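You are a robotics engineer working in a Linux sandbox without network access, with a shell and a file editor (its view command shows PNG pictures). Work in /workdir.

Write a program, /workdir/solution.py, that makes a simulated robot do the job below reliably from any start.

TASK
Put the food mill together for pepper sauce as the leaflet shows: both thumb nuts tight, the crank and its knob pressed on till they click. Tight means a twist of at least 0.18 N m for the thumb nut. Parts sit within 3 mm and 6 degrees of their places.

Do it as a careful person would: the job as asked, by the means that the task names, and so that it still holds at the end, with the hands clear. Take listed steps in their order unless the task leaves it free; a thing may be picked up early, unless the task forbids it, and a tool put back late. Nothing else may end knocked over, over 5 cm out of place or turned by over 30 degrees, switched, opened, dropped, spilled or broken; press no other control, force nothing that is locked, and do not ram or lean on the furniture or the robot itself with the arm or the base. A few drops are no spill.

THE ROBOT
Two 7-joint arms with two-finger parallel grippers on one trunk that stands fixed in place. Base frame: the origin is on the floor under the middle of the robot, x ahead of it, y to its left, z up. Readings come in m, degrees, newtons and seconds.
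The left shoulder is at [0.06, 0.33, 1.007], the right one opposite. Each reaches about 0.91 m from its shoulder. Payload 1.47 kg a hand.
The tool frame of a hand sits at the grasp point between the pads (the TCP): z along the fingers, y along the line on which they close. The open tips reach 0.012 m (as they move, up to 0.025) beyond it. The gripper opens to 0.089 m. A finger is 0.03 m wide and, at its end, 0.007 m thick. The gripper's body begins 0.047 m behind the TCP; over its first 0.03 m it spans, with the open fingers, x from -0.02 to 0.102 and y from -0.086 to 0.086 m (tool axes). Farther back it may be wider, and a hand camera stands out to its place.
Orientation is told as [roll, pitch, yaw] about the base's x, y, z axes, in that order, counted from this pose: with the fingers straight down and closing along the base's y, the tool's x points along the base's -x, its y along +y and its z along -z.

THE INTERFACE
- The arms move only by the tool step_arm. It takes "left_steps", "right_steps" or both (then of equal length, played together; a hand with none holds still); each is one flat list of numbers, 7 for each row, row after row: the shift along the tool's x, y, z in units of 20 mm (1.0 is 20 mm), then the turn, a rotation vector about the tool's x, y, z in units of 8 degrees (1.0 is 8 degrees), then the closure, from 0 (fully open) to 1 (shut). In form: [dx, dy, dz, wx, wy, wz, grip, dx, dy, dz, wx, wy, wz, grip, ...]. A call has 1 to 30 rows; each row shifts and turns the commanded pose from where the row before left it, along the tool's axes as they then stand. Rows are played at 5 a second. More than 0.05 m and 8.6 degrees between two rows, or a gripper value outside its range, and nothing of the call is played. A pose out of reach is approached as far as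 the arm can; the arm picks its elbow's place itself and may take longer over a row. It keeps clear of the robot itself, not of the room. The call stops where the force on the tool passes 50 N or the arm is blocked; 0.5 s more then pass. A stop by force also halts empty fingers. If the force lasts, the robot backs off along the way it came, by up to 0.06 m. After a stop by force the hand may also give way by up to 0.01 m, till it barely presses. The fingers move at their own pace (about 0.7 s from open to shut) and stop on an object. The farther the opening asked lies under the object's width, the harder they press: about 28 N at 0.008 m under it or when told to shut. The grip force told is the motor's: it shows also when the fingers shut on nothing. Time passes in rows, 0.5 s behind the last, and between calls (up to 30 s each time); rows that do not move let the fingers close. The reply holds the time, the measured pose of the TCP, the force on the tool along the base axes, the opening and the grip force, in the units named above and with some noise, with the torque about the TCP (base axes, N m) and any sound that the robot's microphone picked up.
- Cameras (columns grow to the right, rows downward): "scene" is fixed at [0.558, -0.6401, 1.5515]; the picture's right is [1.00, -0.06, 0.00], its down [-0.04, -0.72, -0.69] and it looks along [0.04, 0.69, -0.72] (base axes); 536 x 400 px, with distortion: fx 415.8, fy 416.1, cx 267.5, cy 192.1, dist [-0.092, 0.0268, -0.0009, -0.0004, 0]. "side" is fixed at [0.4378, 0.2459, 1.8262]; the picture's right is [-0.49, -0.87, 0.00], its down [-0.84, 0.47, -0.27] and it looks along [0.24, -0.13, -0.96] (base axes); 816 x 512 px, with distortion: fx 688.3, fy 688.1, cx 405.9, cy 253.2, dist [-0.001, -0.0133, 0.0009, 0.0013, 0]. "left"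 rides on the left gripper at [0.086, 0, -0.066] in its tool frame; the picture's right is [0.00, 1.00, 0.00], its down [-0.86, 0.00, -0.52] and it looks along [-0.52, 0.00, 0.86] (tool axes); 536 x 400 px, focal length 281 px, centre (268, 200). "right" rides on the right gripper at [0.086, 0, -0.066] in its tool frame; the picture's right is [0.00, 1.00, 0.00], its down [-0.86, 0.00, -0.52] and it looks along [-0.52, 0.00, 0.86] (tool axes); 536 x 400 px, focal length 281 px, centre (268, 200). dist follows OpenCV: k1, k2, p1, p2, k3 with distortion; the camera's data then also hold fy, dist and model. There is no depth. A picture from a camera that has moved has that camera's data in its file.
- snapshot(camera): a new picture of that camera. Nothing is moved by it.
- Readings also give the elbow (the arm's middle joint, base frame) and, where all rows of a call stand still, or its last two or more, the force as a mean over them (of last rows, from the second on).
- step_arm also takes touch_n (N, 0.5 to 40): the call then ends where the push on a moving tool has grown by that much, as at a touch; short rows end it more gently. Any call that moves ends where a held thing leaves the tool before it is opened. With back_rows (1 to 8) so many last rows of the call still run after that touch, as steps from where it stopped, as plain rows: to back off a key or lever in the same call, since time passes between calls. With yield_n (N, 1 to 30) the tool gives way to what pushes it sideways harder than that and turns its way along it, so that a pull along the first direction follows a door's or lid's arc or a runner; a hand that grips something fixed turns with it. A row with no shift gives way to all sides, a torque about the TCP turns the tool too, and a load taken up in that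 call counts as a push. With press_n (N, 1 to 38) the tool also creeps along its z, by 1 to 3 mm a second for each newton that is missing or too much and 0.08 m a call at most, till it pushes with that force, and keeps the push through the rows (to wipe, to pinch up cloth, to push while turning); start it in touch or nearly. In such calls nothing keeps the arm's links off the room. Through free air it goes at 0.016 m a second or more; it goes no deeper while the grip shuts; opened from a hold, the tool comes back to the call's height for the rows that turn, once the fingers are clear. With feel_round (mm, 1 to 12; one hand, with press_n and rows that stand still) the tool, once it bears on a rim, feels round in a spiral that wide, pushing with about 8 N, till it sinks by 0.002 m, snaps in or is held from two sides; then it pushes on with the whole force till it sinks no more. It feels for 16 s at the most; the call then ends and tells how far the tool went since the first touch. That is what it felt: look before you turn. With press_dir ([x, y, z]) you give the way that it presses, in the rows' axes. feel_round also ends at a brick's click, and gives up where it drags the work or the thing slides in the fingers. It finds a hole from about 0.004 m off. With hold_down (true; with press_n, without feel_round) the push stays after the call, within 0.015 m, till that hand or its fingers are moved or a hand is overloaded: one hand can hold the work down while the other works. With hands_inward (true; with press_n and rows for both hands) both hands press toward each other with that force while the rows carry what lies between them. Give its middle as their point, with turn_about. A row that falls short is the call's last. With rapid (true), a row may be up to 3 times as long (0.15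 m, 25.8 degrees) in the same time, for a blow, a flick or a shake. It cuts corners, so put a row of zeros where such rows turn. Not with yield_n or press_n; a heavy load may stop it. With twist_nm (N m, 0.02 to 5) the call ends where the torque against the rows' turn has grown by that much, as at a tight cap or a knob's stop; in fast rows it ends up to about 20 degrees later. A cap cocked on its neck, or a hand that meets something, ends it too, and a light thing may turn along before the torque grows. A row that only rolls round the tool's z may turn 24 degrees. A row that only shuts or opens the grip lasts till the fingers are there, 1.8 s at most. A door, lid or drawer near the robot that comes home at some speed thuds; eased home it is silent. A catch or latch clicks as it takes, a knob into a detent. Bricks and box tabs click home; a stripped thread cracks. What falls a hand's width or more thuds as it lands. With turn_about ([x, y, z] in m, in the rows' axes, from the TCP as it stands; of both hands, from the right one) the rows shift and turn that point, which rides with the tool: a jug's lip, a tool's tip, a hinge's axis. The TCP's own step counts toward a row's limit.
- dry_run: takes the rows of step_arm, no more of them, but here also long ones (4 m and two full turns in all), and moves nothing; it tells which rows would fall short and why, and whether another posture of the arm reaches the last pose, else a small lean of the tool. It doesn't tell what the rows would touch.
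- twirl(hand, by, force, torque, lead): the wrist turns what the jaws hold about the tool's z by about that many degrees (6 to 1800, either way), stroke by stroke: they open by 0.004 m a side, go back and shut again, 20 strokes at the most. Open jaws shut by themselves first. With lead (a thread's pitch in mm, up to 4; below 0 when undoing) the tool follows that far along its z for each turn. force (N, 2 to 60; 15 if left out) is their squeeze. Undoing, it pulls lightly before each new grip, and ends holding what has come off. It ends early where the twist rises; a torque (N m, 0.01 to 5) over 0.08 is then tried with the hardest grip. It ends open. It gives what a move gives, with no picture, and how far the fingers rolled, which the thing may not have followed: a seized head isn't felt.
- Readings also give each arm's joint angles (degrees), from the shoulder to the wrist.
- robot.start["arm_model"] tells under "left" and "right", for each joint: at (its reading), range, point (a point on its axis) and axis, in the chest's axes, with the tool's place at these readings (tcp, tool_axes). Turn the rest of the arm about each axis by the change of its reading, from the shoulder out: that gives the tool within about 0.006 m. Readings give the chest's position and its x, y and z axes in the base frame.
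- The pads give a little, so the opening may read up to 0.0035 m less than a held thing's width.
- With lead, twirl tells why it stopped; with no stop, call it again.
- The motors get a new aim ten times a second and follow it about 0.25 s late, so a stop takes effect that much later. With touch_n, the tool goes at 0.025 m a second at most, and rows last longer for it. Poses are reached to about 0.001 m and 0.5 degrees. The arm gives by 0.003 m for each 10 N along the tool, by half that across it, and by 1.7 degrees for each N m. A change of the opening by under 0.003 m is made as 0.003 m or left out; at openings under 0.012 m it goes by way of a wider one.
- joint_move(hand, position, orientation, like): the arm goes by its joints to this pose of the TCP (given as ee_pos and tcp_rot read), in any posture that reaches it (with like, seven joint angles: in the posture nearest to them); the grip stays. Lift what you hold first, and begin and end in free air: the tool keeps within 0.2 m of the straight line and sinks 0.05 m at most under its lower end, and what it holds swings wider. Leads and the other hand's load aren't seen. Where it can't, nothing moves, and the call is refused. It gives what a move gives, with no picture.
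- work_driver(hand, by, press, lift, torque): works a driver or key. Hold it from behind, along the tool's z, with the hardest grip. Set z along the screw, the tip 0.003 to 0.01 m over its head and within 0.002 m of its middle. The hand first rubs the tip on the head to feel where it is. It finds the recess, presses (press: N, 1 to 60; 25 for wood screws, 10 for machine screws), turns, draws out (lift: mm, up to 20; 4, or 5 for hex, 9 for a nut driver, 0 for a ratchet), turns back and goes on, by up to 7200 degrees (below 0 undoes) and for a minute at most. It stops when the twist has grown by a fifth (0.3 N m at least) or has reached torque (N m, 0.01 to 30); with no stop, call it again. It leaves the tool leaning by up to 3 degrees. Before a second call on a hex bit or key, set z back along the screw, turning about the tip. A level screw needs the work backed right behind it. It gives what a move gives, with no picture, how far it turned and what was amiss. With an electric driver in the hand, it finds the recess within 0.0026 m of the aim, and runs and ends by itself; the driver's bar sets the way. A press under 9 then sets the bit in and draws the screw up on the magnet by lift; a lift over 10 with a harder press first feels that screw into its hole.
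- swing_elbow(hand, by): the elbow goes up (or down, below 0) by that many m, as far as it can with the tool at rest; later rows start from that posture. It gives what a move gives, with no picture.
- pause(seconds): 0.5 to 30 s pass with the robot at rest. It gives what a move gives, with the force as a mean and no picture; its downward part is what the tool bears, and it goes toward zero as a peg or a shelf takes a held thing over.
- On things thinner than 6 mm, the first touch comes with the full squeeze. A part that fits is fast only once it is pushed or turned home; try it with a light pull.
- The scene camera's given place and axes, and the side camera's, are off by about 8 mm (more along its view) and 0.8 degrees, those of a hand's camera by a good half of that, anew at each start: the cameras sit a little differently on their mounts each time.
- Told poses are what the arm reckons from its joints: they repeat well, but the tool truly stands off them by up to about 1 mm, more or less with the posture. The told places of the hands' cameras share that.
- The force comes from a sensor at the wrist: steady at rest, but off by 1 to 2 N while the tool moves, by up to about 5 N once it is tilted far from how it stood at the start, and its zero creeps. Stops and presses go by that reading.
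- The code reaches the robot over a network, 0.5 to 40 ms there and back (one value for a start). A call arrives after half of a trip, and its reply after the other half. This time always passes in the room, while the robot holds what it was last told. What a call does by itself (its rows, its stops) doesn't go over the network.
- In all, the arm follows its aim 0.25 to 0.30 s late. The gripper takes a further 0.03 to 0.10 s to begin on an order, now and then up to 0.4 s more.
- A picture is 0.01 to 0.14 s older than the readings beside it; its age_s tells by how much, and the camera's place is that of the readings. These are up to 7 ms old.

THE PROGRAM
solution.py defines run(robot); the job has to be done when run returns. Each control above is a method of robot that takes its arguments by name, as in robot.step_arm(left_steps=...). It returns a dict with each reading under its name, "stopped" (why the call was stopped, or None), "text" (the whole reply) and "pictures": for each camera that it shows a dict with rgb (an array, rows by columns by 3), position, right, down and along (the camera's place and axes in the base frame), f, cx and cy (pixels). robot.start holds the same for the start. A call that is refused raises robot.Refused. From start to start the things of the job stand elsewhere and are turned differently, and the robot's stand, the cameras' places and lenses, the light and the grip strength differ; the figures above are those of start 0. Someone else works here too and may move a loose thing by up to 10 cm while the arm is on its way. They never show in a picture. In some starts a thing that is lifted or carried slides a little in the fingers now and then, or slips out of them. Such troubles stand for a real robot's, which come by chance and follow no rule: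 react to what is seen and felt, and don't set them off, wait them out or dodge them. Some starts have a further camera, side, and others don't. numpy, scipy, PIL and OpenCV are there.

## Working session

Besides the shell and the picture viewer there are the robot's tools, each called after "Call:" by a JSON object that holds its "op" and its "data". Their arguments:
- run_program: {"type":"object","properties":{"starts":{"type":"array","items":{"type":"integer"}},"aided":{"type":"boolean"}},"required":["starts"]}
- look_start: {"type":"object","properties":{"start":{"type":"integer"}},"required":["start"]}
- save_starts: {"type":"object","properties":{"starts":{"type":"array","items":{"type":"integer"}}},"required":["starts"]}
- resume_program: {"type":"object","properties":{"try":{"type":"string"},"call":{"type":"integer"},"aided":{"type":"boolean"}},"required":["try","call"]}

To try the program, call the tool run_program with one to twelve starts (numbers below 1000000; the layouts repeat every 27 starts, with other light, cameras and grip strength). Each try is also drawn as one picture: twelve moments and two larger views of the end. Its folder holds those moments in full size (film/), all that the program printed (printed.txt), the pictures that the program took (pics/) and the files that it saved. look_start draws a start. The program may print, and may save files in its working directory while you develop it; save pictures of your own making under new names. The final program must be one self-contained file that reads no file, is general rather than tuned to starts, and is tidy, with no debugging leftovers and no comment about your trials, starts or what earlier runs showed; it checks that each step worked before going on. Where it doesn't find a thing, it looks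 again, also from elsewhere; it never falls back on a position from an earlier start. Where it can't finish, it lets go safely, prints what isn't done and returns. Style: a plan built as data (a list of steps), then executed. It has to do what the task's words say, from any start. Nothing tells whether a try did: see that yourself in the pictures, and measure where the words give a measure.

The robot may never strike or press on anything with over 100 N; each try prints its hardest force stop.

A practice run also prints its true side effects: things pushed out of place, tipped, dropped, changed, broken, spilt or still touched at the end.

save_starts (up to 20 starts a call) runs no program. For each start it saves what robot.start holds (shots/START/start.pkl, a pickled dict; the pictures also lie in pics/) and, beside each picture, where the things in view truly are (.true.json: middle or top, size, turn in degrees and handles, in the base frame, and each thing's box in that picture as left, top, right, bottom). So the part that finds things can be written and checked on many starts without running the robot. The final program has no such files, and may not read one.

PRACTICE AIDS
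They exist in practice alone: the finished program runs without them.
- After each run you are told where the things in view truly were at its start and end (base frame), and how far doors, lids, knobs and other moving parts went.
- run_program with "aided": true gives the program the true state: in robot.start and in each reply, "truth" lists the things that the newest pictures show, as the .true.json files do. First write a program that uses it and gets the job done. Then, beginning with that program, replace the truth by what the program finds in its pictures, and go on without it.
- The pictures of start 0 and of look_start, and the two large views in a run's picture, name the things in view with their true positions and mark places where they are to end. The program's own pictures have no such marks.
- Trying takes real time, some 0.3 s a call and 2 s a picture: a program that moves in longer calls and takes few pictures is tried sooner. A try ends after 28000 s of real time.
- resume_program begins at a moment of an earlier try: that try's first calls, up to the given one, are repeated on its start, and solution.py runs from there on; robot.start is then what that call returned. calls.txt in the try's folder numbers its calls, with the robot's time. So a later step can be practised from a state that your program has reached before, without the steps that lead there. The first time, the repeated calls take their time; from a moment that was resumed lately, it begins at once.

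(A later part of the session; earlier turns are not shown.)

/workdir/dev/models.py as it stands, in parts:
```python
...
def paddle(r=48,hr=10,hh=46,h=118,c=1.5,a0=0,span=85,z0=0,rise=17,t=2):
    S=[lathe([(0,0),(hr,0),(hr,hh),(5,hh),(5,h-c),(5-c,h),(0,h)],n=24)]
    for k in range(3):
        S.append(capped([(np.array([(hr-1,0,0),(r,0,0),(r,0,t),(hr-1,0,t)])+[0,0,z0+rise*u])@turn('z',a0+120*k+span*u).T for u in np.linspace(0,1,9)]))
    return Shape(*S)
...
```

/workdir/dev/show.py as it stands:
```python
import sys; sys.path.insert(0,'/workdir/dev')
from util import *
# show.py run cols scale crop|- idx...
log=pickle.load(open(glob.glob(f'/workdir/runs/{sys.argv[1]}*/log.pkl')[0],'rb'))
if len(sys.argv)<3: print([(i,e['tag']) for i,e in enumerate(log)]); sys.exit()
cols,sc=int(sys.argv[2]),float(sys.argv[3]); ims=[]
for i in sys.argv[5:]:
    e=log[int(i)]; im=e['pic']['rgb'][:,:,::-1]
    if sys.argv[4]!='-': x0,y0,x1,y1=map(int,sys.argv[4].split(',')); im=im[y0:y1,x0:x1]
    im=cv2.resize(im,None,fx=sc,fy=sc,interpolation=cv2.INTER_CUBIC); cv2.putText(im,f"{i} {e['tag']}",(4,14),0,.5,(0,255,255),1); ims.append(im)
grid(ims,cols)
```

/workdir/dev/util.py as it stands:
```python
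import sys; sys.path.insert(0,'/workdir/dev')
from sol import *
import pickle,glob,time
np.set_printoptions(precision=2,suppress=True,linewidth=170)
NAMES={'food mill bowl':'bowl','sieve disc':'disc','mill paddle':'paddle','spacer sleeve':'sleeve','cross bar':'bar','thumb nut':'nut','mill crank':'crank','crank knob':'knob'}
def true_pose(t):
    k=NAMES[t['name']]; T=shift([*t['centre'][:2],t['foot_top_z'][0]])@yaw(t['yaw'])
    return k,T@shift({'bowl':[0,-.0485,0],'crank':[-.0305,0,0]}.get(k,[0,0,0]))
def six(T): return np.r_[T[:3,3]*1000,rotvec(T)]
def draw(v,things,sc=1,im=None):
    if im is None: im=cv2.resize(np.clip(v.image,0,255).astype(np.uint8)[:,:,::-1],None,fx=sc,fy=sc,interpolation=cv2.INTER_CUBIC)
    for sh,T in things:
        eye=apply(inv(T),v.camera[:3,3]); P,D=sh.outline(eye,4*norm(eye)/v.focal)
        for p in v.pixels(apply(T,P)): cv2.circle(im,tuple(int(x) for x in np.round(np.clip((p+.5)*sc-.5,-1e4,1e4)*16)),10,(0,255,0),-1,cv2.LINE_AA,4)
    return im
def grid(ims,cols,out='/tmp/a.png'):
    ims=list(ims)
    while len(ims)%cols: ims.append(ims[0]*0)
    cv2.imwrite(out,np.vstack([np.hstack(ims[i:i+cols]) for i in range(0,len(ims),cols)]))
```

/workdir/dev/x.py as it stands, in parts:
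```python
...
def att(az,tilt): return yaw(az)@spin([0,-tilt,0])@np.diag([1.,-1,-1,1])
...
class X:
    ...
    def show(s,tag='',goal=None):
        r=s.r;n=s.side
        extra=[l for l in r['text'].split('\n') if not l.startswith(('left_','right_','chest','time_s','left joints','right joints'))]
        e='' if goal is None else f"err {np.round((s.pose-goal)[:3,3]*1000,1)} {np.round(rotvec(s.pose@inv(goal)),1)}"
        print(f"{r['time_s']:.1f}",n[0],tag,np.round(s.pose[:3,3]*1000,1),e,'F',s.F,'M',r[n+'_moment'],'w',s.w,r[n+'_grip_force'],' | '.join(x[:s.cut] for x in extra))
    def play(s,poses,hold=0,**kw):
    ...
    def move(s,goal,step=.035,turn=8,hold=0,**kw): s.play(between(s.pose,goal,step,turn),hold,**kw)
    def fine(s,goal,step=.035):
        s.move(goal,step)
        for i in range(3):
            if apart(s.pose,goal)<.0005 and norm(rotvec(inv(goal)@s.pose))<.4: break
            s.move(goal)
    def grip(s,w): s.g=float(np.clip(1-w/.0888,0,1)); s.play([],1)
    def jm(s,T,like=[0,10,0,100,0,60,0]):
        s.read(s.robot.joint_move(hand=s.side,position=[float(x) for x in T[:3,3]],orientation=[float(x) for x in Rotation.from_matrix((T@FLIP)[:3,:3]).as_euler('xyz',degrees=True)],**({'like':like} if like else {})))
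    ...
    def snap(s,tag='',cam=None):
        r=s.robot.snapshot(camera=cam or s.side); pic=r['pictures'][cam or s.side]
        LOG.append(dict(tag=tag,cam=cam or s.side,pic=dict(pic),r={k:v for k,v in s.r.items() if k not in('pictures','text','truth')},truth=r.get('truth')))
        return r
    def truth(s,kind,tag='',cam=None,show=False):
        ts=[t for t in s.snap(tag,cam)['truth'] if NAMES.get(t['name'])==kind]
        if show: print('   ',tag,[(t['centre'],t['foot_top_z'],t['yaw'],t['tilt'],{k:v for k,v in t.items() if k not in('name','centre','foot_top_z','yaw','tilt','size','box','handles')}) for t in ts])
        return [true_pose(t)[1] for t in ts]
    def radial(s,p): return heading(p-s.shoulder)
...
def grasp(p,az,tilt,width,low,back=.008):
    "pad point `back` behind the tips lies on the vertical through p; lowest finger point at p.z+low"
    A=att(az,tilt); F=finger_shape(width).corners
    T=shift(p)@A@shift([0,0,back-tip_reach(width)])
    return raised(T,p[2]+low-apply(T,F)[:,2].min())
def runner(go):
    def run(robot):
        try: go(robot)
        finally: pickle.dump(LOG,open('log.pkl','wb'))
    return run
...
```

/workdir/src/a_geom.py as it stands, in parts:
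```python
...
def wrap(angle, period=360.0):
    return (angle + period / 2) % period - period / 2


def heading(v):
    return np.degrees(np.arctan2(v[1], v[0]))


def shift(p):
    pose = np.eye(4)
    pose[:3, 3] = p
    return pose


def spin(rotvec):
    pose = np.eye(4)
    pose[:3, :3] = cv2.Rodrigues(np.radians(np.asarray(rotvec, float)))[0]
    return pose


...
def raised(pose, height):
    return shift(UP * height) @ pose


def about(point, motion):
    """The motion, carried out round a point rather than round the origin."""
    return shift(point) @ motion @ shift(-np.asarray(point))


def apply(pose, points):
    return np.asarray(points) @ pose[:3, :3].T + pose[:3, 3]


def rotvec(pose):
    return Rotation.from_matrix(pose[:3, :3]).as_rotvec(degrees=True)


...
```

Call:
{"op": "resume_program", "data": {"try": "010_start11", "call": 147, "aided": true}}

```text
start 11: the program ran to its end; ended at 659 s after 276 calls; force stops 0; side effects: fm nut is still touched; picture: runs/011_start11/film.png
truly, at the start (base frame, m): food mill bowl middle [0.689, 0.095, 0.815], turned -89.0 degrees; sieve disc middle [0.574, 0.326, 0.751], turned 171.0 degrees; mill paddle middle [0.756, 0.324, 0.799], turned -71.0 degrees; spacer sleeve middle [0.668, 0.396, 0.751], turned -175.0 degrees; cross bar middle [0.706, -0.075, 0.748], turned 6.0 degrees; thumb nut middle [0.541, -0.145, 0.748], turned 171.0 degrees; thumb nut middle [0.687, -0.189, 0.748], turned -152.0 degrees; mill crank middle [0.615, -0.191, 0.751], turned -87.0 degrees; crank knob middle [0.755, -0.135, 0.759], turned 168.0 degrees
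truly, at the end (base frame, m): food mill bowl middle [0.682, 0.093, 0.815], turned -91.0 degrees; sieve disc middle [0.634, 0.094, 0.811], turned 146.0 degrees; mill paddle middle [0.634, 0.094, 0.861], turned -92.0 degrees; spacer sleeve middle [0.635, 0.094, 0.858], turned 155.0 degrees; cross bar middle [0.634, 0.093, 0.879], turned 89.0 degrees; thumb nut middle [0.635, 0.19, 0.889], turned -161.0 degrees; thumb nut middle [0.631, -0.002, 0.889], turned -161.0 degrees; mill crank middle [0.615, -0.191, 0.751], turned -87.0 degrees; crank knob middle [0.755, -0.135, 0.759], turned 168.0 degrees; gift box left inner wall middle [0.649, -0.479, 0.741], turned to -0.0 degrees (shut 90.0, open 0.0); gift box left front ear middle [0.57, -0.551, 0.741], turned to -0.0 degrees (shut 90.0, open 0.0); gift box left wall top middle [0.649, -0.51, 0.741], turned to -0.0 degrees (shut 90.0, open 0.0); gift box left outer wall middle [0.649, -0.541, 0.741], turned to -0.0 degrees (shut 90.0, open 0.0); leaflet middle [1.012, 0.247, 0.873], turned -82.0 degrees; rubber bung middle [0.618, 0.549, 0.753], turned 180.0 degrees; airlock cap middle [0.713, 0.564, 0.748], turned 180.0 degrees
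truly, parts that move: gift box left inner wall turns from 90 (shut) to 0 (open) degrees: -0 at the start, -0 to -0 on the way, -0 at the end; gift box left wall top turns from 90 (shut) to 0 (open) degrees: -0 at the start, -0 to -0 on the way, -0 at the end; gift box left outer wall turns from 90 (shut) to 0 (open) degrees: -0 at the start, -0 to -0 on the way, -0 at the end; gift box left back ear turns from 90 (shut) to 0 (open) degrees: 0 at the start, 0 to 0 on the way, 0 at the end; gift box left front ear turns from 90 (shut) to 0 (open) degrees: -0 at the start, -0 to -0 on the way, -0 at the end; gift box front wall turns from 90 (shut) to 0 (open) degrees: 0 at the start, 0 to 0 on the way, 0 at the end
 {})]
498.2 l regrip [631.2 184.3 913.5] err [ 0.3 -0.5 -0.7] [ 0.  -0.4 -0.1] F [ 1.8 -2.4  1.1] M [-0.1, -0.06, -0.03] w 0.026 27.9 
526.8 l turn16 [633.5 193.5 913.8] err [ 0.1 -0.9  0.4] [-0.3  0.3  0.1] F [0.9 4.  1.5] M [0.2, -0.05, 0.07] w 0.0264 28.1 
     [([0.638, 0.185, 0.891], [0.883, 0.899], -171.0, 0, {}), ([0.63, -0.007, 0.889], [0.881, 0.897], -162.0, 0, {})]
532.3 l regrip [629.4 179.6 913.5] err [-1.5 -5.2  0.4] [-0.5 -0.4 -0.5] F [ 1.5 -2.   1. ] M [-0.06, -0.03, -0.04] w 0.0268 27.6 
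560.0 l turn20 [632.4 191.6 912. ] err [-1.  -2.8 -0.2] [0.1 0.3 0.2] F [-1.8 -2.3  2.7] M [0.03, 0.0, 0.05] w 0.0268 27.8 
     [([0.634, 0.189, 0.89], [0.882, 0.898], 150.0, 0, {}), ([0.632, -0.003, 0.889], [0.881, 0.897], -160.0, 0, {})]
565.0 l regrip [630.1 185.  912.5] err [-0.8  0.2  0.5] [ 0.3 -0.3  0.1] F [-1.2  0.2  0.9] M [0.03, -0.01, 0.03] w 0.0268 27.6 
591.8 l turn24 [629.7 184.9 910.6] err [-3.7 -9.5 -0.5] [-0.  -0.1 99.6] F [-1.3  0.6  1.5] M [0.03, -0.01, -0.08] w 0.0268 27.9 stopped in row 2 (left hand): the torque grew by the amount asked; the
     [([0.635, 0.19, 0.889], [0.881, 0.897], -152.0, 0, {}), ([0.631, -0.002, 0.889], [0.881, 0.897], -161.0, 0, {})]
     [([0.683, 0.093, 0.815], [0.74, 0.89], -91.0, 0, {})]
0 33.3 Mz 0.095 [-1.3  0.3  1.1] [('bowl', -91.0), (' nut', -154.0), (' nut', -161.0)] []
1 30.3 Mz 0.065 [-1.5  1.   1.6] [('bowl', -91.0), (' nut', -154.0), (' nut', -161.0)] []
2 27.3 Mz 0.042 [0.5 1.  0.8] [('bowl', -91.0), (' nut', -155.0), (' nut', -161.0)] []
3 24.4 Mz 0.07 [-0.7 -0.5  0.6] [('bowl', -91.0), (' nut', -155.0), (' nut', -161.0)] []
4 21.1 Mz 0.082 [-0.4 -0.2  0.8] [('bowl', -91.0), (' nut', -155.0), (' nut', -161.0)] []
5 18.3 Mz 0.02 [0.1 0.5 1. ] [('bowl', -91.0), (' nut', -155.0), (' nut', -161.0)] []
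6 15.2 Mz -0.04 [-0.5 -0.4  1.2] [('bowl', -91.0), (' nut', -155.0), (' nut', -161.0)] []
7 12.2 Mz 0.032 [-0.3  0.6  1.6] [('bowl', -91.0), (' nut', -155.0), (' nut', -161.0)] []
8 9.4 Mz 0.13 [0.4 0.2 0.5] [('bowl', -91.0), (' nut', -155.0), (' nut', -161.0)] []
9 6.5 Mz 0.09 [-0.4  0.   1. ] [('bowl', -91.0), (' nut', -157.0), (' nut', -161.0)] []
10 3.7 Mz 0.192 [ 2.4 -0.8  0.8] [('bowl', -91.0), (' nut', -159.0), (' nut', -161.0)] []
11 0.5 Mz 0.118 [ 2.7 -0.2  0.9] [('bowl', -91.0), (' nut', -161.0), (' nut', -161.0)] []
12 -2.4 Mz 0.118 [0.2 0.2 1. ] [('bowl', -91.0), (' nut', -161.0), (' nut', -161.0)] []
13 -5.4 Mz 0.112 [ 0.8 -2.8  0.9] [('bowl', -91.0), (' nut', -161.0), (' nut', -161.0)] []
```

```bash
cd /workdir; head -28 runs/011_start11/printed.txt | cut -c1-200; python3 dev/show.py 011 | cut -c1-900
```

```text
309.8 r grip [642.  -4. 912.] err [0.  0.  0.3] [ 0.1  0.  -0.1] F [ 0.6 -1.5  0.7] M [0.21, 0.07, 0.02] w 0.0268 27.7 
0 26.8 Mz 0.09 [-0.6 -0.6  0.1] [('bowl', -88.0), (' nut', 171.0), (' nut', -156.0)] []
1 24.3 Mz 0.062 [ 0.  -0.4  0.2] [('bowl', -88.0), (' nut', 171.0), (' nut', -157.0)] []
2 21.6 Mz 0.045 [-0.3 -0.6  0.2] [('bowl', -88.0), (' nut', 171.0), (' nut', -158.0)] []
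3 19.0 Mz 0.028 [ 0.  -0.5  0.1] [('bowl', -88.0), (' nut', 171.0), (' nut', -158.0)] []
4 16.4 Mz 0.048 [-0.3 -0.3  0.1] [('bowl', -88.0), (' nut', 171.0), (' nut', -158.0)] []
5 13.9 Mz 0.01 [-0.1 -0.3 -0.1] [('bowl', -88.0), (' nut', 171.0), (' nut', -158.0)] []
6 11.6 Mz -0.075 [-0.2 -0.6  0. ] [('bowl', -88.0), (' nut', 171.0), (' nut', -158.0)] []
7 8.9 Mz -0.055 [-1.  -0.5  0.1] [('bowl', -88.0), (' nut', 171.0), (' nut', -158.0)] []
8 6.5 Mz 0.138 [-1.1 -0.6  0.5] [('bowl', -88.0), (' nut', 171.0), (' nut', -158.0)] []
353.9 r open [642.   -4.1 911.5]  F [-0.4 -0.2 -0.1] M [0.02, -0.07, 0.02] w 0.0504 0.0 
     [([0.541, -0.145, 0.748], [0.74, 0.756], 171.0, 0, {}), ([0.642, -0.004, 0.889], [0.881, 0.897], -158.0, 0, {})]
     [([0.688, 0.094, 0.815], [0.74, 0.89], -88.0, 0, {})]
373.3 l grip [ 535.2 -143.5  770.6] err [0.  0.5 0. ] [-0.1  0.  -0. ] F [-0.2  0.3  0.9] M [-0.03, 0.03, -0.02] w 0.0268 28.2 
    above [([0.635, 0.189, 0.904], [0.896, 0.913], -143.0, 1, {}), ([0.642, -0.004, 0.889], [0.881, 0.897], -158.0, 0, {})]
383.0 l down [630.9 184.8 917.8] err [-0.2 -0.6  0.2] [-0.1  0.   0.2] F [0.  0.  0.8] M [0.02, 0.03, -0.03] w 0.0268 28.2 stopped in row 7 (left hand): the force on the tool changed by as much
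    down [([0.635, 0.189, 0.895], [0.887, 0.903], -142.0, 0, {}), ([0.643, -0.003, 0.889], [0.881, 0.897], -158.0, 0, {})]
386.0 l turn0 [632.6 192.8 917.7] err [-0.8 -1.6 -0.1] [-0.   0.1 -0.2] F [-0.2 -2.6 -0.5] M [0.01, -0.01, 0.01] w 0.0268 27.4 
     [([0.635, 0.189, 0.895], [0.887, 0.903], 117.0, 0, {}), ([0.642, -0.003, 0.889], [0.881, 0.897], -158.0, 0, {})]
391.3 l regrip [630.  184.3 917.3] err [-0.9 -0.5 -0.2] [ 0.1 -0.   0.2] F [-2.9  1.5  1.6] M [-0.08, 0.03, -0.01] w 0.0264 28.0 
421.3 l turn4 [632.4 193.1 916.1] err [-1.  -1.3 -0.6] [-0.4 -0.  -0.1] F [-1.6 -2.2  1. ] M [0.01, 0.04, 0.0] w 0.0264 28.3 
     [([0.635, 0.189, 0.894], [0.886, 0.902], 77.0, 0, {}), ([0.642, -0.003, 0.889], [0.881, 0.897], -158.0, 0, {})]
427.0 l regrip [630.6 185.3 916.8] err [-0.3  0.5  0.4] [-0.2  0.2  0.3] F [-1.   0.8  0.6] M [-0.07, -0.02, -0.01] w 0.0264 27.4 
457.0 l turn8 [632.4 194.6 914.4] err [-1.   0.2 -1.2] [-0.1 -0.3  0.2] F [-1.8 -2.3  1.4] M [-0.03, 0.04, 0.0] w 0.0264 27.8 
     [([0.634, 0.192, 0.892], [0.884, 0.9], 38.0, 0, {}), ([0.64, 0.0, 0.889], [0.881, 0.897], -158.0, 0, {})]
462.1 l regrip [629.6 186.9 915.7] err [-1.3  2.1  0.4] [ 0.3  0.2 -0.1] F [-2.   2.9  1.2] M [0.02, 0.08, 0.02] w 0.0268 28.2 
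492.2 l turn12 [632.9 188.3 916.7] err [-0.5 -6.1  2.2] [-0.6  0.2 -0.1] F [ 0.5 -4.2  3.8] M [-0.07, 0.03, 0.02] w 0.026 27.6 
     [([0.634, 0.185, 0.892], [0.884, 0.9], 132.0, 0, {}), ([0.639, -0.007, 0.889], [0.881, 0.897], -158.0, 0, {})]
[(0, ''), (1, ''), (2, ''), (3, ''), (4, ''), (5, ''), (6, ''), (7, ''), (8, ''), (9, ''), (10, ''), (11, ''), (12, ''), (13, 'held'), (14, 'above'), (15, 'down'), (16, ''), (17, ''), (18, ''), (19, ''), (20, ''), (21, ''), (22, ''), (23, ''), (24, ''), (25, ''), (26, ''), (27, ''), (28, ''), (29, ''), (30, ''), (31, ''), (32, ''), (33, ''), (34, ''), (35, ''), (36, ''), (37, '')]
```

```bash
cd /workdir
grep -n " 591\.\| 592\." runs/011_start11/calls.txt; cat >> dev/x.py <<'E'
def tighten(h,axis,levels,rate,n):
    for tw in levels:
        T=h.pose; h.play([about(axis,yaw(-rate*j))@T for j in range(1,n+1)],twist_nm=tw)
        ts=h.snap()['truth']
        print(h.side[0],tw,'rolled',round(rotvec(h.pose@inv(T))[2],1),h.M,h.F,[t['yaw'] for t in ts if t['name'] in('thumb nut','food mill bowl')],[l[:60] for l in h.r['text'].split('\n') if not l.startswith(('left','right','chest','time'))])
E
cat > solution.py <<'E'
import sys; sys.path.insert(0,'/workdir/dev')
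from x import *
def go(robot):
    L,R=X(robot,'left'),X(robot,'right'); h=L
    P=max(h.truth('nut'),key=lambda T:T[1,3])
    tighten(h,P[:3,3],[.1,.15,.2,.25,.3,.35,.4,.5],3,8)
    h.grip(.05); h.move(raised(h.pose,.07)); h.move(shift([.5,.4,1.03])@att(0,0))
    h=R; h.move(shift([.63,0,.98])@att(30,0)); P=min(h.truth('nut'),key=lambda T:T[1,3]); G=grasp(P[:3,3],70,0,.0265,.003)
    h.fine(raised(G,.04)); h.fine(G,.015); h.grip(0); h.show('grip',G)
    tighten(h,P[:3,3],[.1,.15,.2,.25,.3,.35,.4,.5],3,8)
    h.grip(.045); h.move(raised(h.pose,.07)); B=h.truth('bowl',show=True)[0]; h.cut=120
    for kind,width,low in(('crank',.023,.007),('knob',.0288,.015)):
        P=h.truth(kind,cam='scene')[0]; tilt=20
        if kind=='crank': goal=shift(h.truth('paddle',cam='scene')[0][:3,3]+UP*.118)@yaw(heading(B[:3,0]))
        else: goal=shift(apply(C,[.0638,0,.0226]))@yaw(heading(P[:3,0]))
        az=h.radial(goal[:3,3])+wrap(heading(P[:3,0])-heading(goal[:3,0])); G=grasp(P[:3,3],az,tilt,width,low); h.g=1-(width+.02)/.0888
        h.move(raised(G,1.0-G[2,3])); h.fine(raised(G,.04)); h.fine(G,.015); h.grip(0); h.show('grip',G); hold=inv(h.pose)@P
        h.move(raised(G,.22)); S=goal@inv(hold); h.move(raised(S,.03)); h.fine(raised(S,.008)); h.truth(kind,'above',show=True)
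        h.move(raised(S,-.025),.002,touch_n=3); h.show('down',S); h.truth(kind,'down',show=True)
        for f in(8,14,20,28,36):
            h.play([],5,press_n=f,press_dir=[float(x) for x in -h.pose[2,:3]]); h.show(f'press{f}',S); h.truth(kind,'press',show=True)
            if 'click' in h.r['text']: break
        h.grip(width+.02); h.move(raised(h.pose,.05)); C=h.truth(kind,'after',show=True)[0]
run=runner(go)
E
```

```text
336:336 591.0 s step_arm
337:337 591.8 s step_arm
338:338 591.8 s snapshot
339:339 591.8 s snapshot
340:340 592.5 s step_arm
```

Call:
{"op": "resume_program", "data": {"try": "011_start11", "call": 337, "aided": true}}

```text
start 11: the program ran to its end; ended at 695 s after 109 calls; force stops 0; side effects: none; picture: runs/012_start11/film.png
truly, at the start (base frame, m): food mill bowl middle [0.689, 0.095, 0.815], turned -89.0 degrees; sieve disc middle [0.574, 0.326, 0.751], turned 171.0 degrees; mill paddle middle [0.756, 0.324, 0.799], turned -71.0 degrees; spacer sleeve middle [0.668, 0.396, 0.751], turned -175.0 degrees; cross bar middle [0.706, -0.075, 0.748], turned 6.0 degrees; thumb nut middle [0.541, -0.145, 0.748], turned 171.0 degrees; thumb nut middle [0.687, -0.189, 0.748], turned -152.0 degrees; mill crank middle [0.615, -0.191, 0.751], turned -87.0 degrees; crank knob middle [0.755, -0.135, 0.759], turned 168.0 degrees
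truly, at the end (base frame, m): food mill bowl middle [0.682, 0.093, 0.815], turned -91.0 degrees; sieve disc middle [0.634, 0.094, 0.811], turned 146.0 degrees; mill paddle middle [0.634, 0.094, 0.861], turned -88.0 degrees; spacer sleeve middle [0.634, 0.094, 0.858], turned 159.0 degrees; cross bar middle [0.634, 0.093, 0.879], turned 89.0 degrees; thumb nut middle [0.635, 0.19, 0.889], turned -161.0 degrees; thumb nut middle [0.631, -0.002, 0.889], turned -170.0 degrees; mill crank middle [0.635, 0.063, 0.915], turned -87.0 degrees; crank knob middle [0.637, 0.03, 0.929], turned 169.0 degrees; rubber bung middle [0.618, 0.549, 0.753], turned 180.0 degrees; airlock cap middle [0.713, 0.564, 0.748], turned 180.0 degrees; jar lid middle [0.598, 0.659, 0.757], turned 180.0 degrees; airlock middle [0.728, 0.664, 0.779], turned 180.0 degrees; drying block middle [0.728, 0.664, 0.751], turned -90.0 degrees
truly, parts that move: gift box left inner wall turns from 90 (shut) to 0 (open) degrees: -0 at the start, -0 to -0 on the way, -0 at the end; gift box left front ear turns from 90 (shut) to 0 (open) degrees: -0 at the start, -0 to -0 on the way, -0 at the end; gift box left wall top turns from 90 (shut) to 0 (open) degrees: -0 at the start, -0 to -0 on the way, -0 at the end; gift box left outer wall turns from 90 (shut) to 0 (open) degrees: -0 at the start, -0 to -0 on the way, -0 at the end; gift box left back ear turns from 90 (shut) to 0 (open) degrees: 0 at the start, 0 to 0 on the way, 0 at the end; gift box front wall turns from 90 (shut) to 0 (open) degrees: 0 at the start, 0 to 0 on the way, 0 at the end
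 [([0.634, 0.063, 0.917], [0.905, 0.928], -91.0, 0, {})]
654.5 r press14 [630.5  91.  940.5] err [  0.8   1.2 -15.1] [ 0.2 -0.8  0.4] F [-2.5 -2.5 13.1] M [-0.04, 0.03, 0.04] w 0.0228 27.4 
    press [([0.635, 0.064, 0.917], [0.905, 0.928], -91.0, 0, {})]
656.1 r press20 [630.9  90.9 939.8] err [  1.2   1.1 -15.8] [ 0.5 -1.1  0.5] F [-3.6 -3.5 18.3] M [0.04, 0.05, 0.09] w 0.0228 27.8 
    press [([0.635, 0.064, 0.917], [0.905, 0.928], -91.0, 0, {})]
657.6 r press28 [631.   90.6 937.5] err [  1.3   0.8 -18.1] [ 0.5 -1.4  0.4] F [-8.3 -6.9 26.9] M [-0.18, 0.1, 0.05] w 0.0228 28.4 heard: snap
    press [([0.634, 0.063, 0.915], [0.904, 0.927], -92.0, 0, {})]
659.2 r press36 [630.9  90.6 937.4] err [  1.2   0.8 -18.2] [ 0.5 -1.9  0.3] F [-10.7  -9.5  35.1] M [-0.33, 0.08, 0.03] w 0.0228 27.8 
    press [([0.634, 0.063, 0.915], [0.904, 0.927], -92.0, 0, {})]
    after [([0.634, 0.063, 0.915], [0.904, 0.927], -92.0, 0, {})]
671.8 r grip [ 750.3 -138.1  783.8] err [ 0.1 -0.1  0.4] [ 0.1 -0.  -0.2] F [ 0.  -0.6  1. ] M [0.03, 0.06, 0.05] w 0.0288 28.0 
    above [([0.632, 0.03, 0.954], [0.935, 0.974], 168.0, 0, {})]
684.1 r down [629.   26.7 954.1] err [  0.9   0.1 -16.3] [ 0.2  0.2 -0.1] F [ 0.  -0.2  1.5] M [0.01, 0.03, 0.05] w 0.0288 27.3 stopped in row 16 (right hand): the force on the tool changed by as much as was asked; the commanded pose now lies on th
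    down [([0.634, 0.03, 0.93], [0.91, 0.949], 168.0, 0, {})]
685.7 r press8 [629.4  26.4 953.8] err [  1.3  -0.2 -16.6] [ 0.3 -0.2 -0.1] F [-0.8 -1.9  7.5] M [-0.01, 0.05, 0.03] w 0.0288 27.8 
    press [([0.634, 0.03, 0.929], [0.91, 0.949], 167.0, 0, {})]
687.2 r press14 [630.8  26.1 953.1] err [  2.7  -0.5 -17.3] [ 0.5 -0.5 -0.2] F [-1.7 -3.4 13.1] M [0.0, 0.02, 0.03] w 0.0288 27.6 
    press [([0.636, 0.03, 0.929], [0.909, 0.949], 167.0, 0, {})]
688.8 r press20 [632.7  25.7 951.7] err [  4.6  -0.9 -18.7] [ 0.6 -1.  -0.3] F [-2.1 -5.8 18.3] M [0.01, -0.01, 0.07] w 0.0288 28.2 heard: snap
    press [([0.637, 0.029, 0.928], [0.908, 0.948], 168.0, 1, {})]
690.4 r press28 [633.6  25.9 946.5] err [  5.5  -0.7 -23.9] [ 0.9 -1.5 -0.3] F [-0.2 -5.  23.2] M [0.01, -0.09, 0.03] w 0.0288 27.9 
    press [([0.638, 0.029, 0.928], [0.908, 0.948], 168.0, 1, {})]
692.0 r press36 [634.6  26.6 933.4] err [  6.5  -0.  -37. ] [ 1.3 -1.7 -0.2] F [-1.9 -6.6 30.1] M [0.11, 0.09, 0.13] w 0.0284 27.9 
    press [([0.638, 0.029, 0.928], [0.908, 0.948], 168.0, 1, {})]
    after [([0.637, 0.03, 0.929], [0.909, 0.948], 169.0, 0, {})]
```

```bash
cd /workdir; head -24 runs/012_start11/printed.txt | cut -c1-170
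```

```text
l 0.1 rolled -0.2 [-0.12 -0.08 -0.13] [-0.4  0.1  0.4] [-91.0, -154.0, -161.0] ['stopped in row 2 (left hand): the torque grew by the amount ']
l 0.15 rolled -0.1 [ 0.   -0.01  0.02] [-2.   0.6  1.9] [-91.0, -156.0, -161.0] ['stopped in row 2 (left hand): the torque grew by the amount ']
l 0.2 rolled -0.7 [-0.18 -0.12 -0.18] [-1.6 -0.5  0.8] [-91.0, -159.0, -161.0] ['stopped in row 2 (left hand): the torque grew by the amount ']
l 0.25 rolled -0.5 [-0.15 -0.08 -0.12] [-0.3 -0.7  0.4] [-91.0, -159.0, -161.0] ['stopped in row 2 (left hand): the torque grew by the amount ']
l 0.3 rolled -0.6 [-0.13 -0.1  -0.08] [-1.5  0.2  1.3] [-91.0, -159.0, -161.0] ['stopped in row 2 (left hand): the torque grew by the amount ']
l 0.35 rolled -0.4 [ 0.05 -0.05  0.03] [-2.6  0.4  1.8] [-91.0, -159.0, -161.0] ['stopped in row 2 (left hand): the torque grew by the amount ']
l 0.4 rolled -24.0 [-0.03  0.01  0.05] [ 1.1 -1.2  0.7] [-91.0, -160.0, -161.0] []
l 0.5 rolled -23.7 [0.02 0.   0.21] [-0.1 -0.2  1.1] [-91.0, -161.0, -161.0] []
617.3 r grip [631.1  -2.1 909.7] err [ 0.1 -0.1 -0. ] [ 0.3 -0.1 -0.1] F [-0.2 -1.3  0.7] M [0.01, 0.12, 0.03] w 0.0264 27.6 
r 0.1 rolled -4.3 [ 0.09  0.   -0.18] [ 0.5  0.1 -0.5] [-91.0, -161.0, -160.0] ['stopped in row 3 (right hand): the torque grew by the amount']
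r 0.15 rolled -1.0 [ 0.07  0.01 -0.18] [-1.  -0.6  0.5] [-91.0, -161.0, -160.0] ['stopped in row 2 (right hand): the torque grew by the amount']
r 0.2 rolled -0.9 [-0.01 -0.06 -0.21] [ 0.6  0.4 -0.3] [-91.0, -161.0, -161.0] ['stopped in row 3 (right hand): the torque grew by the amount']
r 0.25 rolled -1.4 [-0.05 -0.08 -0.09] [ 0.4  0.5 -0.5] [-91.0, -161.0, -162.0] ['stopped in row 3 (right hand): the torque grew by the amount']
r 0.3 rolled -2.0 [ 0.   -0.05 -0.23] [-0.2  0.  -0.4] [-91.0, -161.0, -164.0] ['stopped in row 3 (right hand): the torque grew by the amount']
r 0.35 rolled -2.4 [ 0.04 -0.02 -0.21] [-0.1 -0.1 -0.2] [-91.0, -161.0, -167.0] ['stopped in row 3 (right hand): the torque grew by the amount']
r 0.4 rolled -2.9 [ 0.04 -0.06 -0.18] [-0.5 -0.1 -0.2] [-91.0, -161.0, -169.0] ['stopped in row 3 (right hand): the torque grew by the amount']
r 0.5 rolled -23.5 [-0.03 -0.09  0.14] [-0.2 -0.2 -0.2] [-91.0, -161.0, -170.0] []
     [([0.682, 0.093, 0.815], [0.74, 0.89], -91.0, 0, {})]
639.0 r grip [ 609.3 -164.   775.6] err [0.3 0.3 0. ] [-0.1  0.1 -0.2] F [-0.1 -0.5  0.9] M [0.05, 0.02, 0.04] w 0.0228 27.6 
    above [([0.634, 0.062, 0.939], [0.927, 0.95], -91.0, 0, {})]
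651.4 r down [629.7  89.9 940.9] err [  0.    0.1 -14.7] [-0.1 -0.1  0.4] F [ 0.3 -0.3  1.3] M [0.08, 0.05, 0.05] w 0.0228 28.1 stopped in row 15 (right hand): the force 
    down [([0.634, 0.062, 0.917], [0.905, 0.928], -91.0, 0, {})]
652.9 r press8 [630.2  90.1 940.7] err [  0.5   0.3 -14.9] [ 0.2 -0.4  0.5] F [-0.6 -0.5  7.3] M [0.01, 0.1, 0.05] w 0.0228 27.8 
    press [([0.634, 0.063, 0.917], [0.905, 0.928], -91.0, 0, {})]
```

```bash
cd /workdir
grep -n " 383\.0" runs/011_start11/calls.txt; cat > solution.py <<'E'
import sys; sys.path.insert(0,'/workdir/dev')
from x import *
def go(robot):
    h=X(robot,'left'); P=max(h.truth('nut'),key=lambda T:T[1,3]); T0=h.pose
    a=apply(inv(T0),P[:3,3]); print(a*1000); a[1]=0; axis=apply(T0,a); aim=[T0]
    def play(ps,**kw):
        m=h.pose; h.pose=aim[0]; h.play(ps,**kw); aim[0]=ps[-1]
    def st(): return f"{np.round((h.pose-aim[0])[:3,3]*1000,1)} F{h.F}"
    for i in range(14):
        play([raised(about(axis,yaw(-100*j/12))@T0,-.001*100*j/12/360) for j in range(1,13)],twist_nm=.2); s='turn'+st()+(h.r['stopped'] or '')[:30]
        h.grip(.038); s+=' open'+st(); T0=raised(T0,-.1/360)
        play([about(axis,yaw(-100*(1-j/12)))@T0 for j in range(1,13)]); s+=' back'+st()
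        N=max(h.truth('nut'),key=lambda T:T[1,3])
        h.grip(0); print(s.replace('  ',' '),'grip'+st(),np.round((N[:3,3]-axis)*1000)[:2])
run=runner(go)
E
```

```text
233:233 383.0 s step_arm
234:234 383.0 s snapshot
```

Call:
{"op": "resume_program", "data": {"try": "011_start11", "call": 233, "aided": true}}

```text
start 11: the program ran to its end; ended at 496 s after 71 calls; force stops 0; side effects: none; picture: runs/013_start11/film.png
truly, at the start (base frame, m): food mill bowl middle [0.689, 0.095, 0.815], turned -89.0 degrees; sieve disc middle [0.574, 0.326, 0.751], turned 171.0 degrees; mill paddle middle [0.756, 0.324, 0.799], turned -71.0 degrees; spacer sleeve middle [0.668, 0.396, 0.751], turned -175.0 degrees; cross bar middle [0.706, -0.075, 0.748], turned 6.0 degrees; thumb nut middle [0.541, -0.145, 0.748], turned 171.0 degrees; thumb nut middle [0.687, -0.189, 0.748], turned -152.0 degrees; mill crank middle [0.615, -0.191, 0.751], turned -87.0 degrees; crank knob middle [0.755, -0.135, 0.759], turned 168.0 degrees
truly, at the end (base frame, m): food mill bowl middle [0.687, 0.097, 0.815], turned -87.0 degrees; sieve disc middle [0.638, 0.095, 0.811], turned 150.0 degrees; mill paddle middle [0.638, 0.095, 0.861], turned -88.0 degrees; cross bar middle [0.639, 0.094, 0.879], turned 93.0 degrees; thumb nut middle [0.633, 0.19, 0.892], turned 80.0 degrees; thumb nut middle [0.642, -0.001, 0.889], turned -157.0 degrees; mill crank middle [0.615, -0.191, 0.751], turned -87.0 degrees; crank knob middle [0.755, -0.135, 0.759], turned 168.0 degrees; gift box left inner wall middle [0.649, -0.479, 0.741], turned to -0.0 degrees (shut 90.0, open 0.0); gift box left front ear middle [0.57, -0.551, 0.741], turned to -0.0 degrees (shut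 90.0, open 0.0); gift box left wall top middle [0.649, -0.51, 0.741], turned to -0.0 degrees (shut 90.0, open 0.0); gift box left outer wall middle [0.649, -0.541, 0.741], turned to -0.0 degrees (shut 90.0, open 0.0); leaflet middle [1.012, 0.247, 0.873], turned -82.0 degrees; rubber bung middle [0.618, 0.549, 0.753], turned 180.0 degrees; gift box left back ear middle [0.727, -0.551, 0.741], turned to 0.0 degrees (shut 90.0, open 0.0); airlock cap middle [0.713, 0.564, 0.748], turned 180.0 degrees
truly, parts that move: gift box left inner wall turns from 90 (shut) to 0 (open) degrees: -0 at the start, -0 to -0 on the way, -0 at the end; gift box left front ear turns from 90 (shut) to 0 (open) degrees: -0 at the start, -0 to -0 on the way, -0 at the end; gift box left wall top turns from 90 (shut) to 0 (open) degrees: -0 at the start, -0 to -0 on the way, -0 at the end; gift box left outer wall turns from 90 (shut) to 0 (open) degrees: -0 at the start, -0 to -0 on the way, -0 at the end; gift box left back ear turns from 90 (shut) to 0 (open) degrees: 0 at the start, 0 to 0 on the way, 0 at the end; gift box front wall turns from 90 (shut) to 0 (open) degrees: 0 at the start, 0 to 0 on the way, 0 at the end
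[-6.11 -1.05 30.73]
turn[-0.2 -0.9 0.2] F[-2.4 -0.5 0.2] open[ 0.6 -0.5 0.9] F[0.2 0.7 0.6] back[-0.4 0.3 0.8] F[-0.3 0.2 1. ] grip[-0.4  0.3  1. ] F[-0.1  0.3  1.1] [-1.  1.]
turn[-0.3 -0.6 1.2] F[-0.7 -1.3 1. ] open[0.1 0.2 1.2] F[0.3 0.2 0.9] back[-0.1 0.9 1.6] F[0.2 0.5 0.8] grip[-0.2  0.5  1.7] F[-0.4 -0.2  1.1] [-1.  1.]
turn[-0.5 -0.8 1.8] F[-0.9 -1.4 1.2] open[-0.  0.2 1.6] F[-0.1 0.2 0.9] back[0. 0.2 1.6] F[ 0.2 -0.1 0.7] grip[-0.2  0.7  2.1] F[0.1 0.4 0.9] [-1.  1.]
turn[-1.1 -0.8 2.3] F[-0.9 -1.6 1.3] open[-0.2 0.1 3.1] F[0. 0.3 0.6] back[-0.6 0.7 3. ] F[0. 0.3 0.6] grip[-0.7  0.8  2.7] F[0.  0.2 0.7] [-2.  1.]
turn[-0.8 0.  2.9] F[-2.3 0.1 0.8] open[-0.2 0.3 3.6] F[0. 0.2 1. ] back[-0.8 1.2 4.5] F[-0.1 0.1 0.4] grip[-0.8  1.2  4.2] F[-0.2  0.2  0.6] [-2.  2.]
turn[-1.2 -0.1 4.3] F[-0.9 -2.1 0.7] open[-1.  0.8 4.1] F[0.2 0.3 0.5] back[-1.4 1.7 4.6] F[0.3 0.1 0.4] grip[-1.1  1.   5. ] F[0.4 0.9 1.4] [-2.  2.]
turn[-1.4 0.  4.9] F[-0.5 -1.6 0.8] open[-1.2 1.2 4.8] F[-0.1 -0.2 0.8] back[-1.  1.2 5.1] F[-0.3 0.3 0.8] grip[-1.3  1.   4.6] F[-0.4  0.1  0.8] [-2.  2.]
turn[-2.1 0.3 4.9] F[-0.6 -1.3 0.9] open[-1.1 0.9 5.6] F[0.3 0.2 0.6] back[-1.8 1.6 5.5] F[-0.2 0.1 0.5] grip[-1.9  0.8  6. ] F[-0.1  0.3  0.8] [-2.  2.]
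turn[-2.  0.6 5.9] F[-0.5 -1.8 1.1] open[-1.9 1.1 5.9] F[-0.1 0.2 0.5] back[-1.8 1.9 6.4] F[0.4 0.2 0.7] grip[-2.2  1.4  6.5] F[0.7 0.2 0.6] [-3.  2.]
turn[-2.1 0.4 6.5] F[-0.7 -1.6 0.7] open[-1.7 1.3 6.8] F[ 0.2 -0.1 0.7] back[-1.6 1.7 6.8] F[0.1 0.4 0.6] grip[-1.5  1.5  6.8] F[0.  0.6 0.4] [-3.  2.]
turn[-2.4 0.3 6.9] F[-0.8 -1.7 0.6] open[-1.5 0.8 7.7] F[ 0.2 -0.1 1.1] back[-2.6 1.7 7.7] F[0. 0.2 0.3] grip[-2.4  1.7  8.1] F[0.1 0.6 1.4] [-3.  2.]
turn[-2.5 0.3 8.2] F[-0.8 -2.1 0.6] open[-2.1 1.3 8.1] F[0.1 0.2 0.8] back[-2.4 2.1 8.7] F[0.2 0.3 0.9] grip[-2.9  0.  13.5] F[-3.6 -0.4  8.4] [-4.  2.]
turn[-5.5 -7.7 14. ] F[-0.2 0.  1.8]stopped in row 3 (left hand): open[-5.5 -7.7 13.9] F[-0.1 0.  0.7] back[ 4.7 -2.1 13.5] F[-0.3 0.2 0.8] grip[ 4.7 -2.2 13.7] F[-0.1  0.3  1.6] [-3.  2.]
turn[-6. -8.7 14.2] F[0. 0.1 0.7] open[-5.6 -8.4 14.5] F[-0.3 0.2 0.7] back[ 4.2 -3.7 15. ] F[-0.4 0.  1.2] grip[ 4.  -2.9 14.5] F[-0.4  0.1  1. ] [-3.  2.]
```

```bash
cd /workdir; cat > solution.py <<'E'
import sys; sys.path.insert(0,'/workdir/dev')
from x import *
def go(robot):
    h=X(robot,'left'); h.jm(shift([.58,.33,1.03])@att(0,10)); h.move(shift([.63,.185,.98])@att(36,22))
    def test(tag,f,n):
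        T=h.pose; out=[]
        for i in range(n): f(); out.append(np.round((h.pose-T)[:3,3]*1000,1))
        print(tag,*out[1::2],np.round(rotvec(h.pose@inv(T)),1))
    T0=h.pose; axis=apply(T0,[-.006,0,.03])
    P=[about(axis,yaw(-100*j/12))@T0 for j in range(13)]
    def play(ps,**kw): h.pose=ps[0]; h.play(ps[1:],**kw)
    test('still',lambda:h.play([],1),6)
    test('grip',lambda:(h.grip(.026),h.grip(.038)),6)
    test('turn',lambda:(play(P),play(P[::-1])),6)
    test('one',lambda:play(P+P[-2::-1]),6)
    test('twist',lambda:(play(P,twist_nm=.3),play(P[::-1])),6)
    Q=[raised(T0,.01*j) for j in range(4)]
    test('updown',lambda:(play(Q),play(Q[::-1])),6)
    test('touch',lambda:(play(Q),play(Q[::-1],touch_n=5)),6)
    test('tiny y',lambda:play([T0,shift([0,.0003,0])@T0]),10)
    test('tiny z',lambda:play([T0,shift([0,0,-.0003])@T0]),10)
run=runner(go)
E
```

```text
(no output)
```

Call:
{"op": "run_program", "data": {"starts": [11], "aided": true}}

```text
start 11: the program ran to its end; ended at 172 s after 94 calls; force stops 0; side effects: none; picture: runs/014_start11/film.png
truly, at the start (base frame, m): food mill bowl middle [0.689, 0.095, 0.815], turned -89.0 degrees; sieve disc middle [0.574, 0.326, 0.751], turned 171.0 degrees; mill paddle middle [0.756, 0.324, 0.799], turned -71.0 degrees; spacer sleeve middle [0.668, 0.396, 0.751], turned -175.0 degrees; cross bar middle [0.706, -0.075, 0.748], turned 6.0 degrees; thumb nut middle [0.541, -0.145, 0.748], turned 171.0 degrees; thumb nut middle [0.687, -0.189, 0.748], turned -152.0 degrees; mill crank middle [0.615, -0.191, 0.751], turned -87.0 degrees; crank knob middle [0.755, -0.135, 0.759], turned 168.0 degrees
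truly, at the end (base frame, m): food mill bowl middle [0.689, 0.095, 0.815], turned -89.0 degrees; sieve disc middle [0.574, 0.326, 0.751], turned 171.0 degrees; mill paddle middle [0.756, 0.324, 0.799], turned -71.0 degrees; spacer sleeve middle [0.668, 0.396, 0.751], turned -175.0 degrees; cross bar middle [0.706, -0.075, 0.748], turned 6.0 degrees; thumb nut middle [0.541, -0.145, 0.748], turned 171.0 degrees; thumb nut middle [0.687, -0.189, 0.748], turned -152.0 degrees; mill crank middle [0.615, -0.191, 0.751], turned -87.0 degrees; crank knob middle [0.755, -0.135, 0.759], turned 168.0 degrees; leaflet middle [1.012, 0.247, 0.873], turned -82.0 degrees; rubber bung middle [0.618, 0.549, 0.753], turned 180.0 degrees; airlock cap middle [0.713, 0.564, 0.748], turned 180.0 degrees
still [ 0.   0.5 -0.3] [ 0.   0.5 -0.4] [ 0.   0.5 -0.4] [-0.  0. -0.]
grip [0. 0. 0.] [0. 0. 0.] [0. 0. 0.] [-0.  0. -0.]
turn [-0.9  0.8  0.9] [-1.4  1.   1.4] [-2.   0.7  2.9] [-0.1 -0.1 -0.1]
one [0.5 0.9 1.1] [-0.4  1.4  1.9] [-0.6  1.3  2.8] [ 0.1  0.3 -0.1]
twist [-0.7  0.8 -0.1] [-0.5  1.   1.9] [-1.6  0.9  2.4] [-0.1 -0.3  0.2]
updown [-0.2 -0.2  0.6] [-0.7 -0.3  0.3] [-0.4 -0.2 -0.2] [ 0.   0.1 -0.1]
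touch [0.4 0.4 0.3] [0.6 0.4 0.1] [ 0.   0.2 -0.3] [-0. -0. -0.]
tiny y [0.3 0.8 0.5] [0.3 0.7 0.5] [0.6 1.8 0.4] [0.6 1.6 0.4] [1.1 2.6 0.4] [-0. -0. -0.]
tiny z [-0.2  0.  -1. ] [-0.2  0.  -0.9] [-0.1  0.1 -1.7] [-0.1  0.1 -1.6] [-0.1  0.  -3. ] [-0. -0. -0.]
```

```bash
cd /workdir; cat > /tmp/q.py <<'E'
import sys; sys.path.insert(0,'/workdir/dev')
from x import *
from scipy.linalg import expm
T0=shift([.63,.185,.98])@att(36,22); axis=apply(T0,[-.006,0,.03])
P=[about(axis,yaw(-100*j/12))@T0 for j in range(13)]; P=P+P[-2::-1]
rows=[(inv(a)@b) for a,b in zip(P,P[1:])]; rows=[np.r_[d[:3,3]/.02,rotvec(d)/8] for d in rows]
np.set_printoptions(precision=4); print(rows[0],rows[-1])
def se3(r):
    w=np.radians(r[3:]*8); M=np.zeros((4,4)); M[:3,:3]=np.cross(np.eye(3),w); M[:3,3]=r[:3]*.02; return expm(M)
for name,f in dict(r2=lambda r:shift(np.round(r[:3],2)*.02)@spin(np.round(r[3:],2)*8),r3=lambda r:shift(np.round(r[:3],3)*.02)@spin(np.round(r[3:],3)*8),ts=lambda r:spin(r[3:]*8)@shift(r[:3]*.02),se3=se3).items():
    T=T0
    for r in rows: T=T@f(r)
    print(name,(T-T0)[:3,3]*1000)
E
python3 /tmp/q.py
```

```text
[ 0.0028 -0.0411  0.0011 -0.3902  0.      0.9658] [ 0.0028  0.0411  0.0011  0.3902 -0.     -0.9658]
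r2 [-1.1915  0.3011 -0.0013]
r3 [ 0.069  -0.0172  0.094 ]
ts [ 2.4454 -0.6097  0.    ]
se3 [ 1.2249 -0.3054  0.    ]
```

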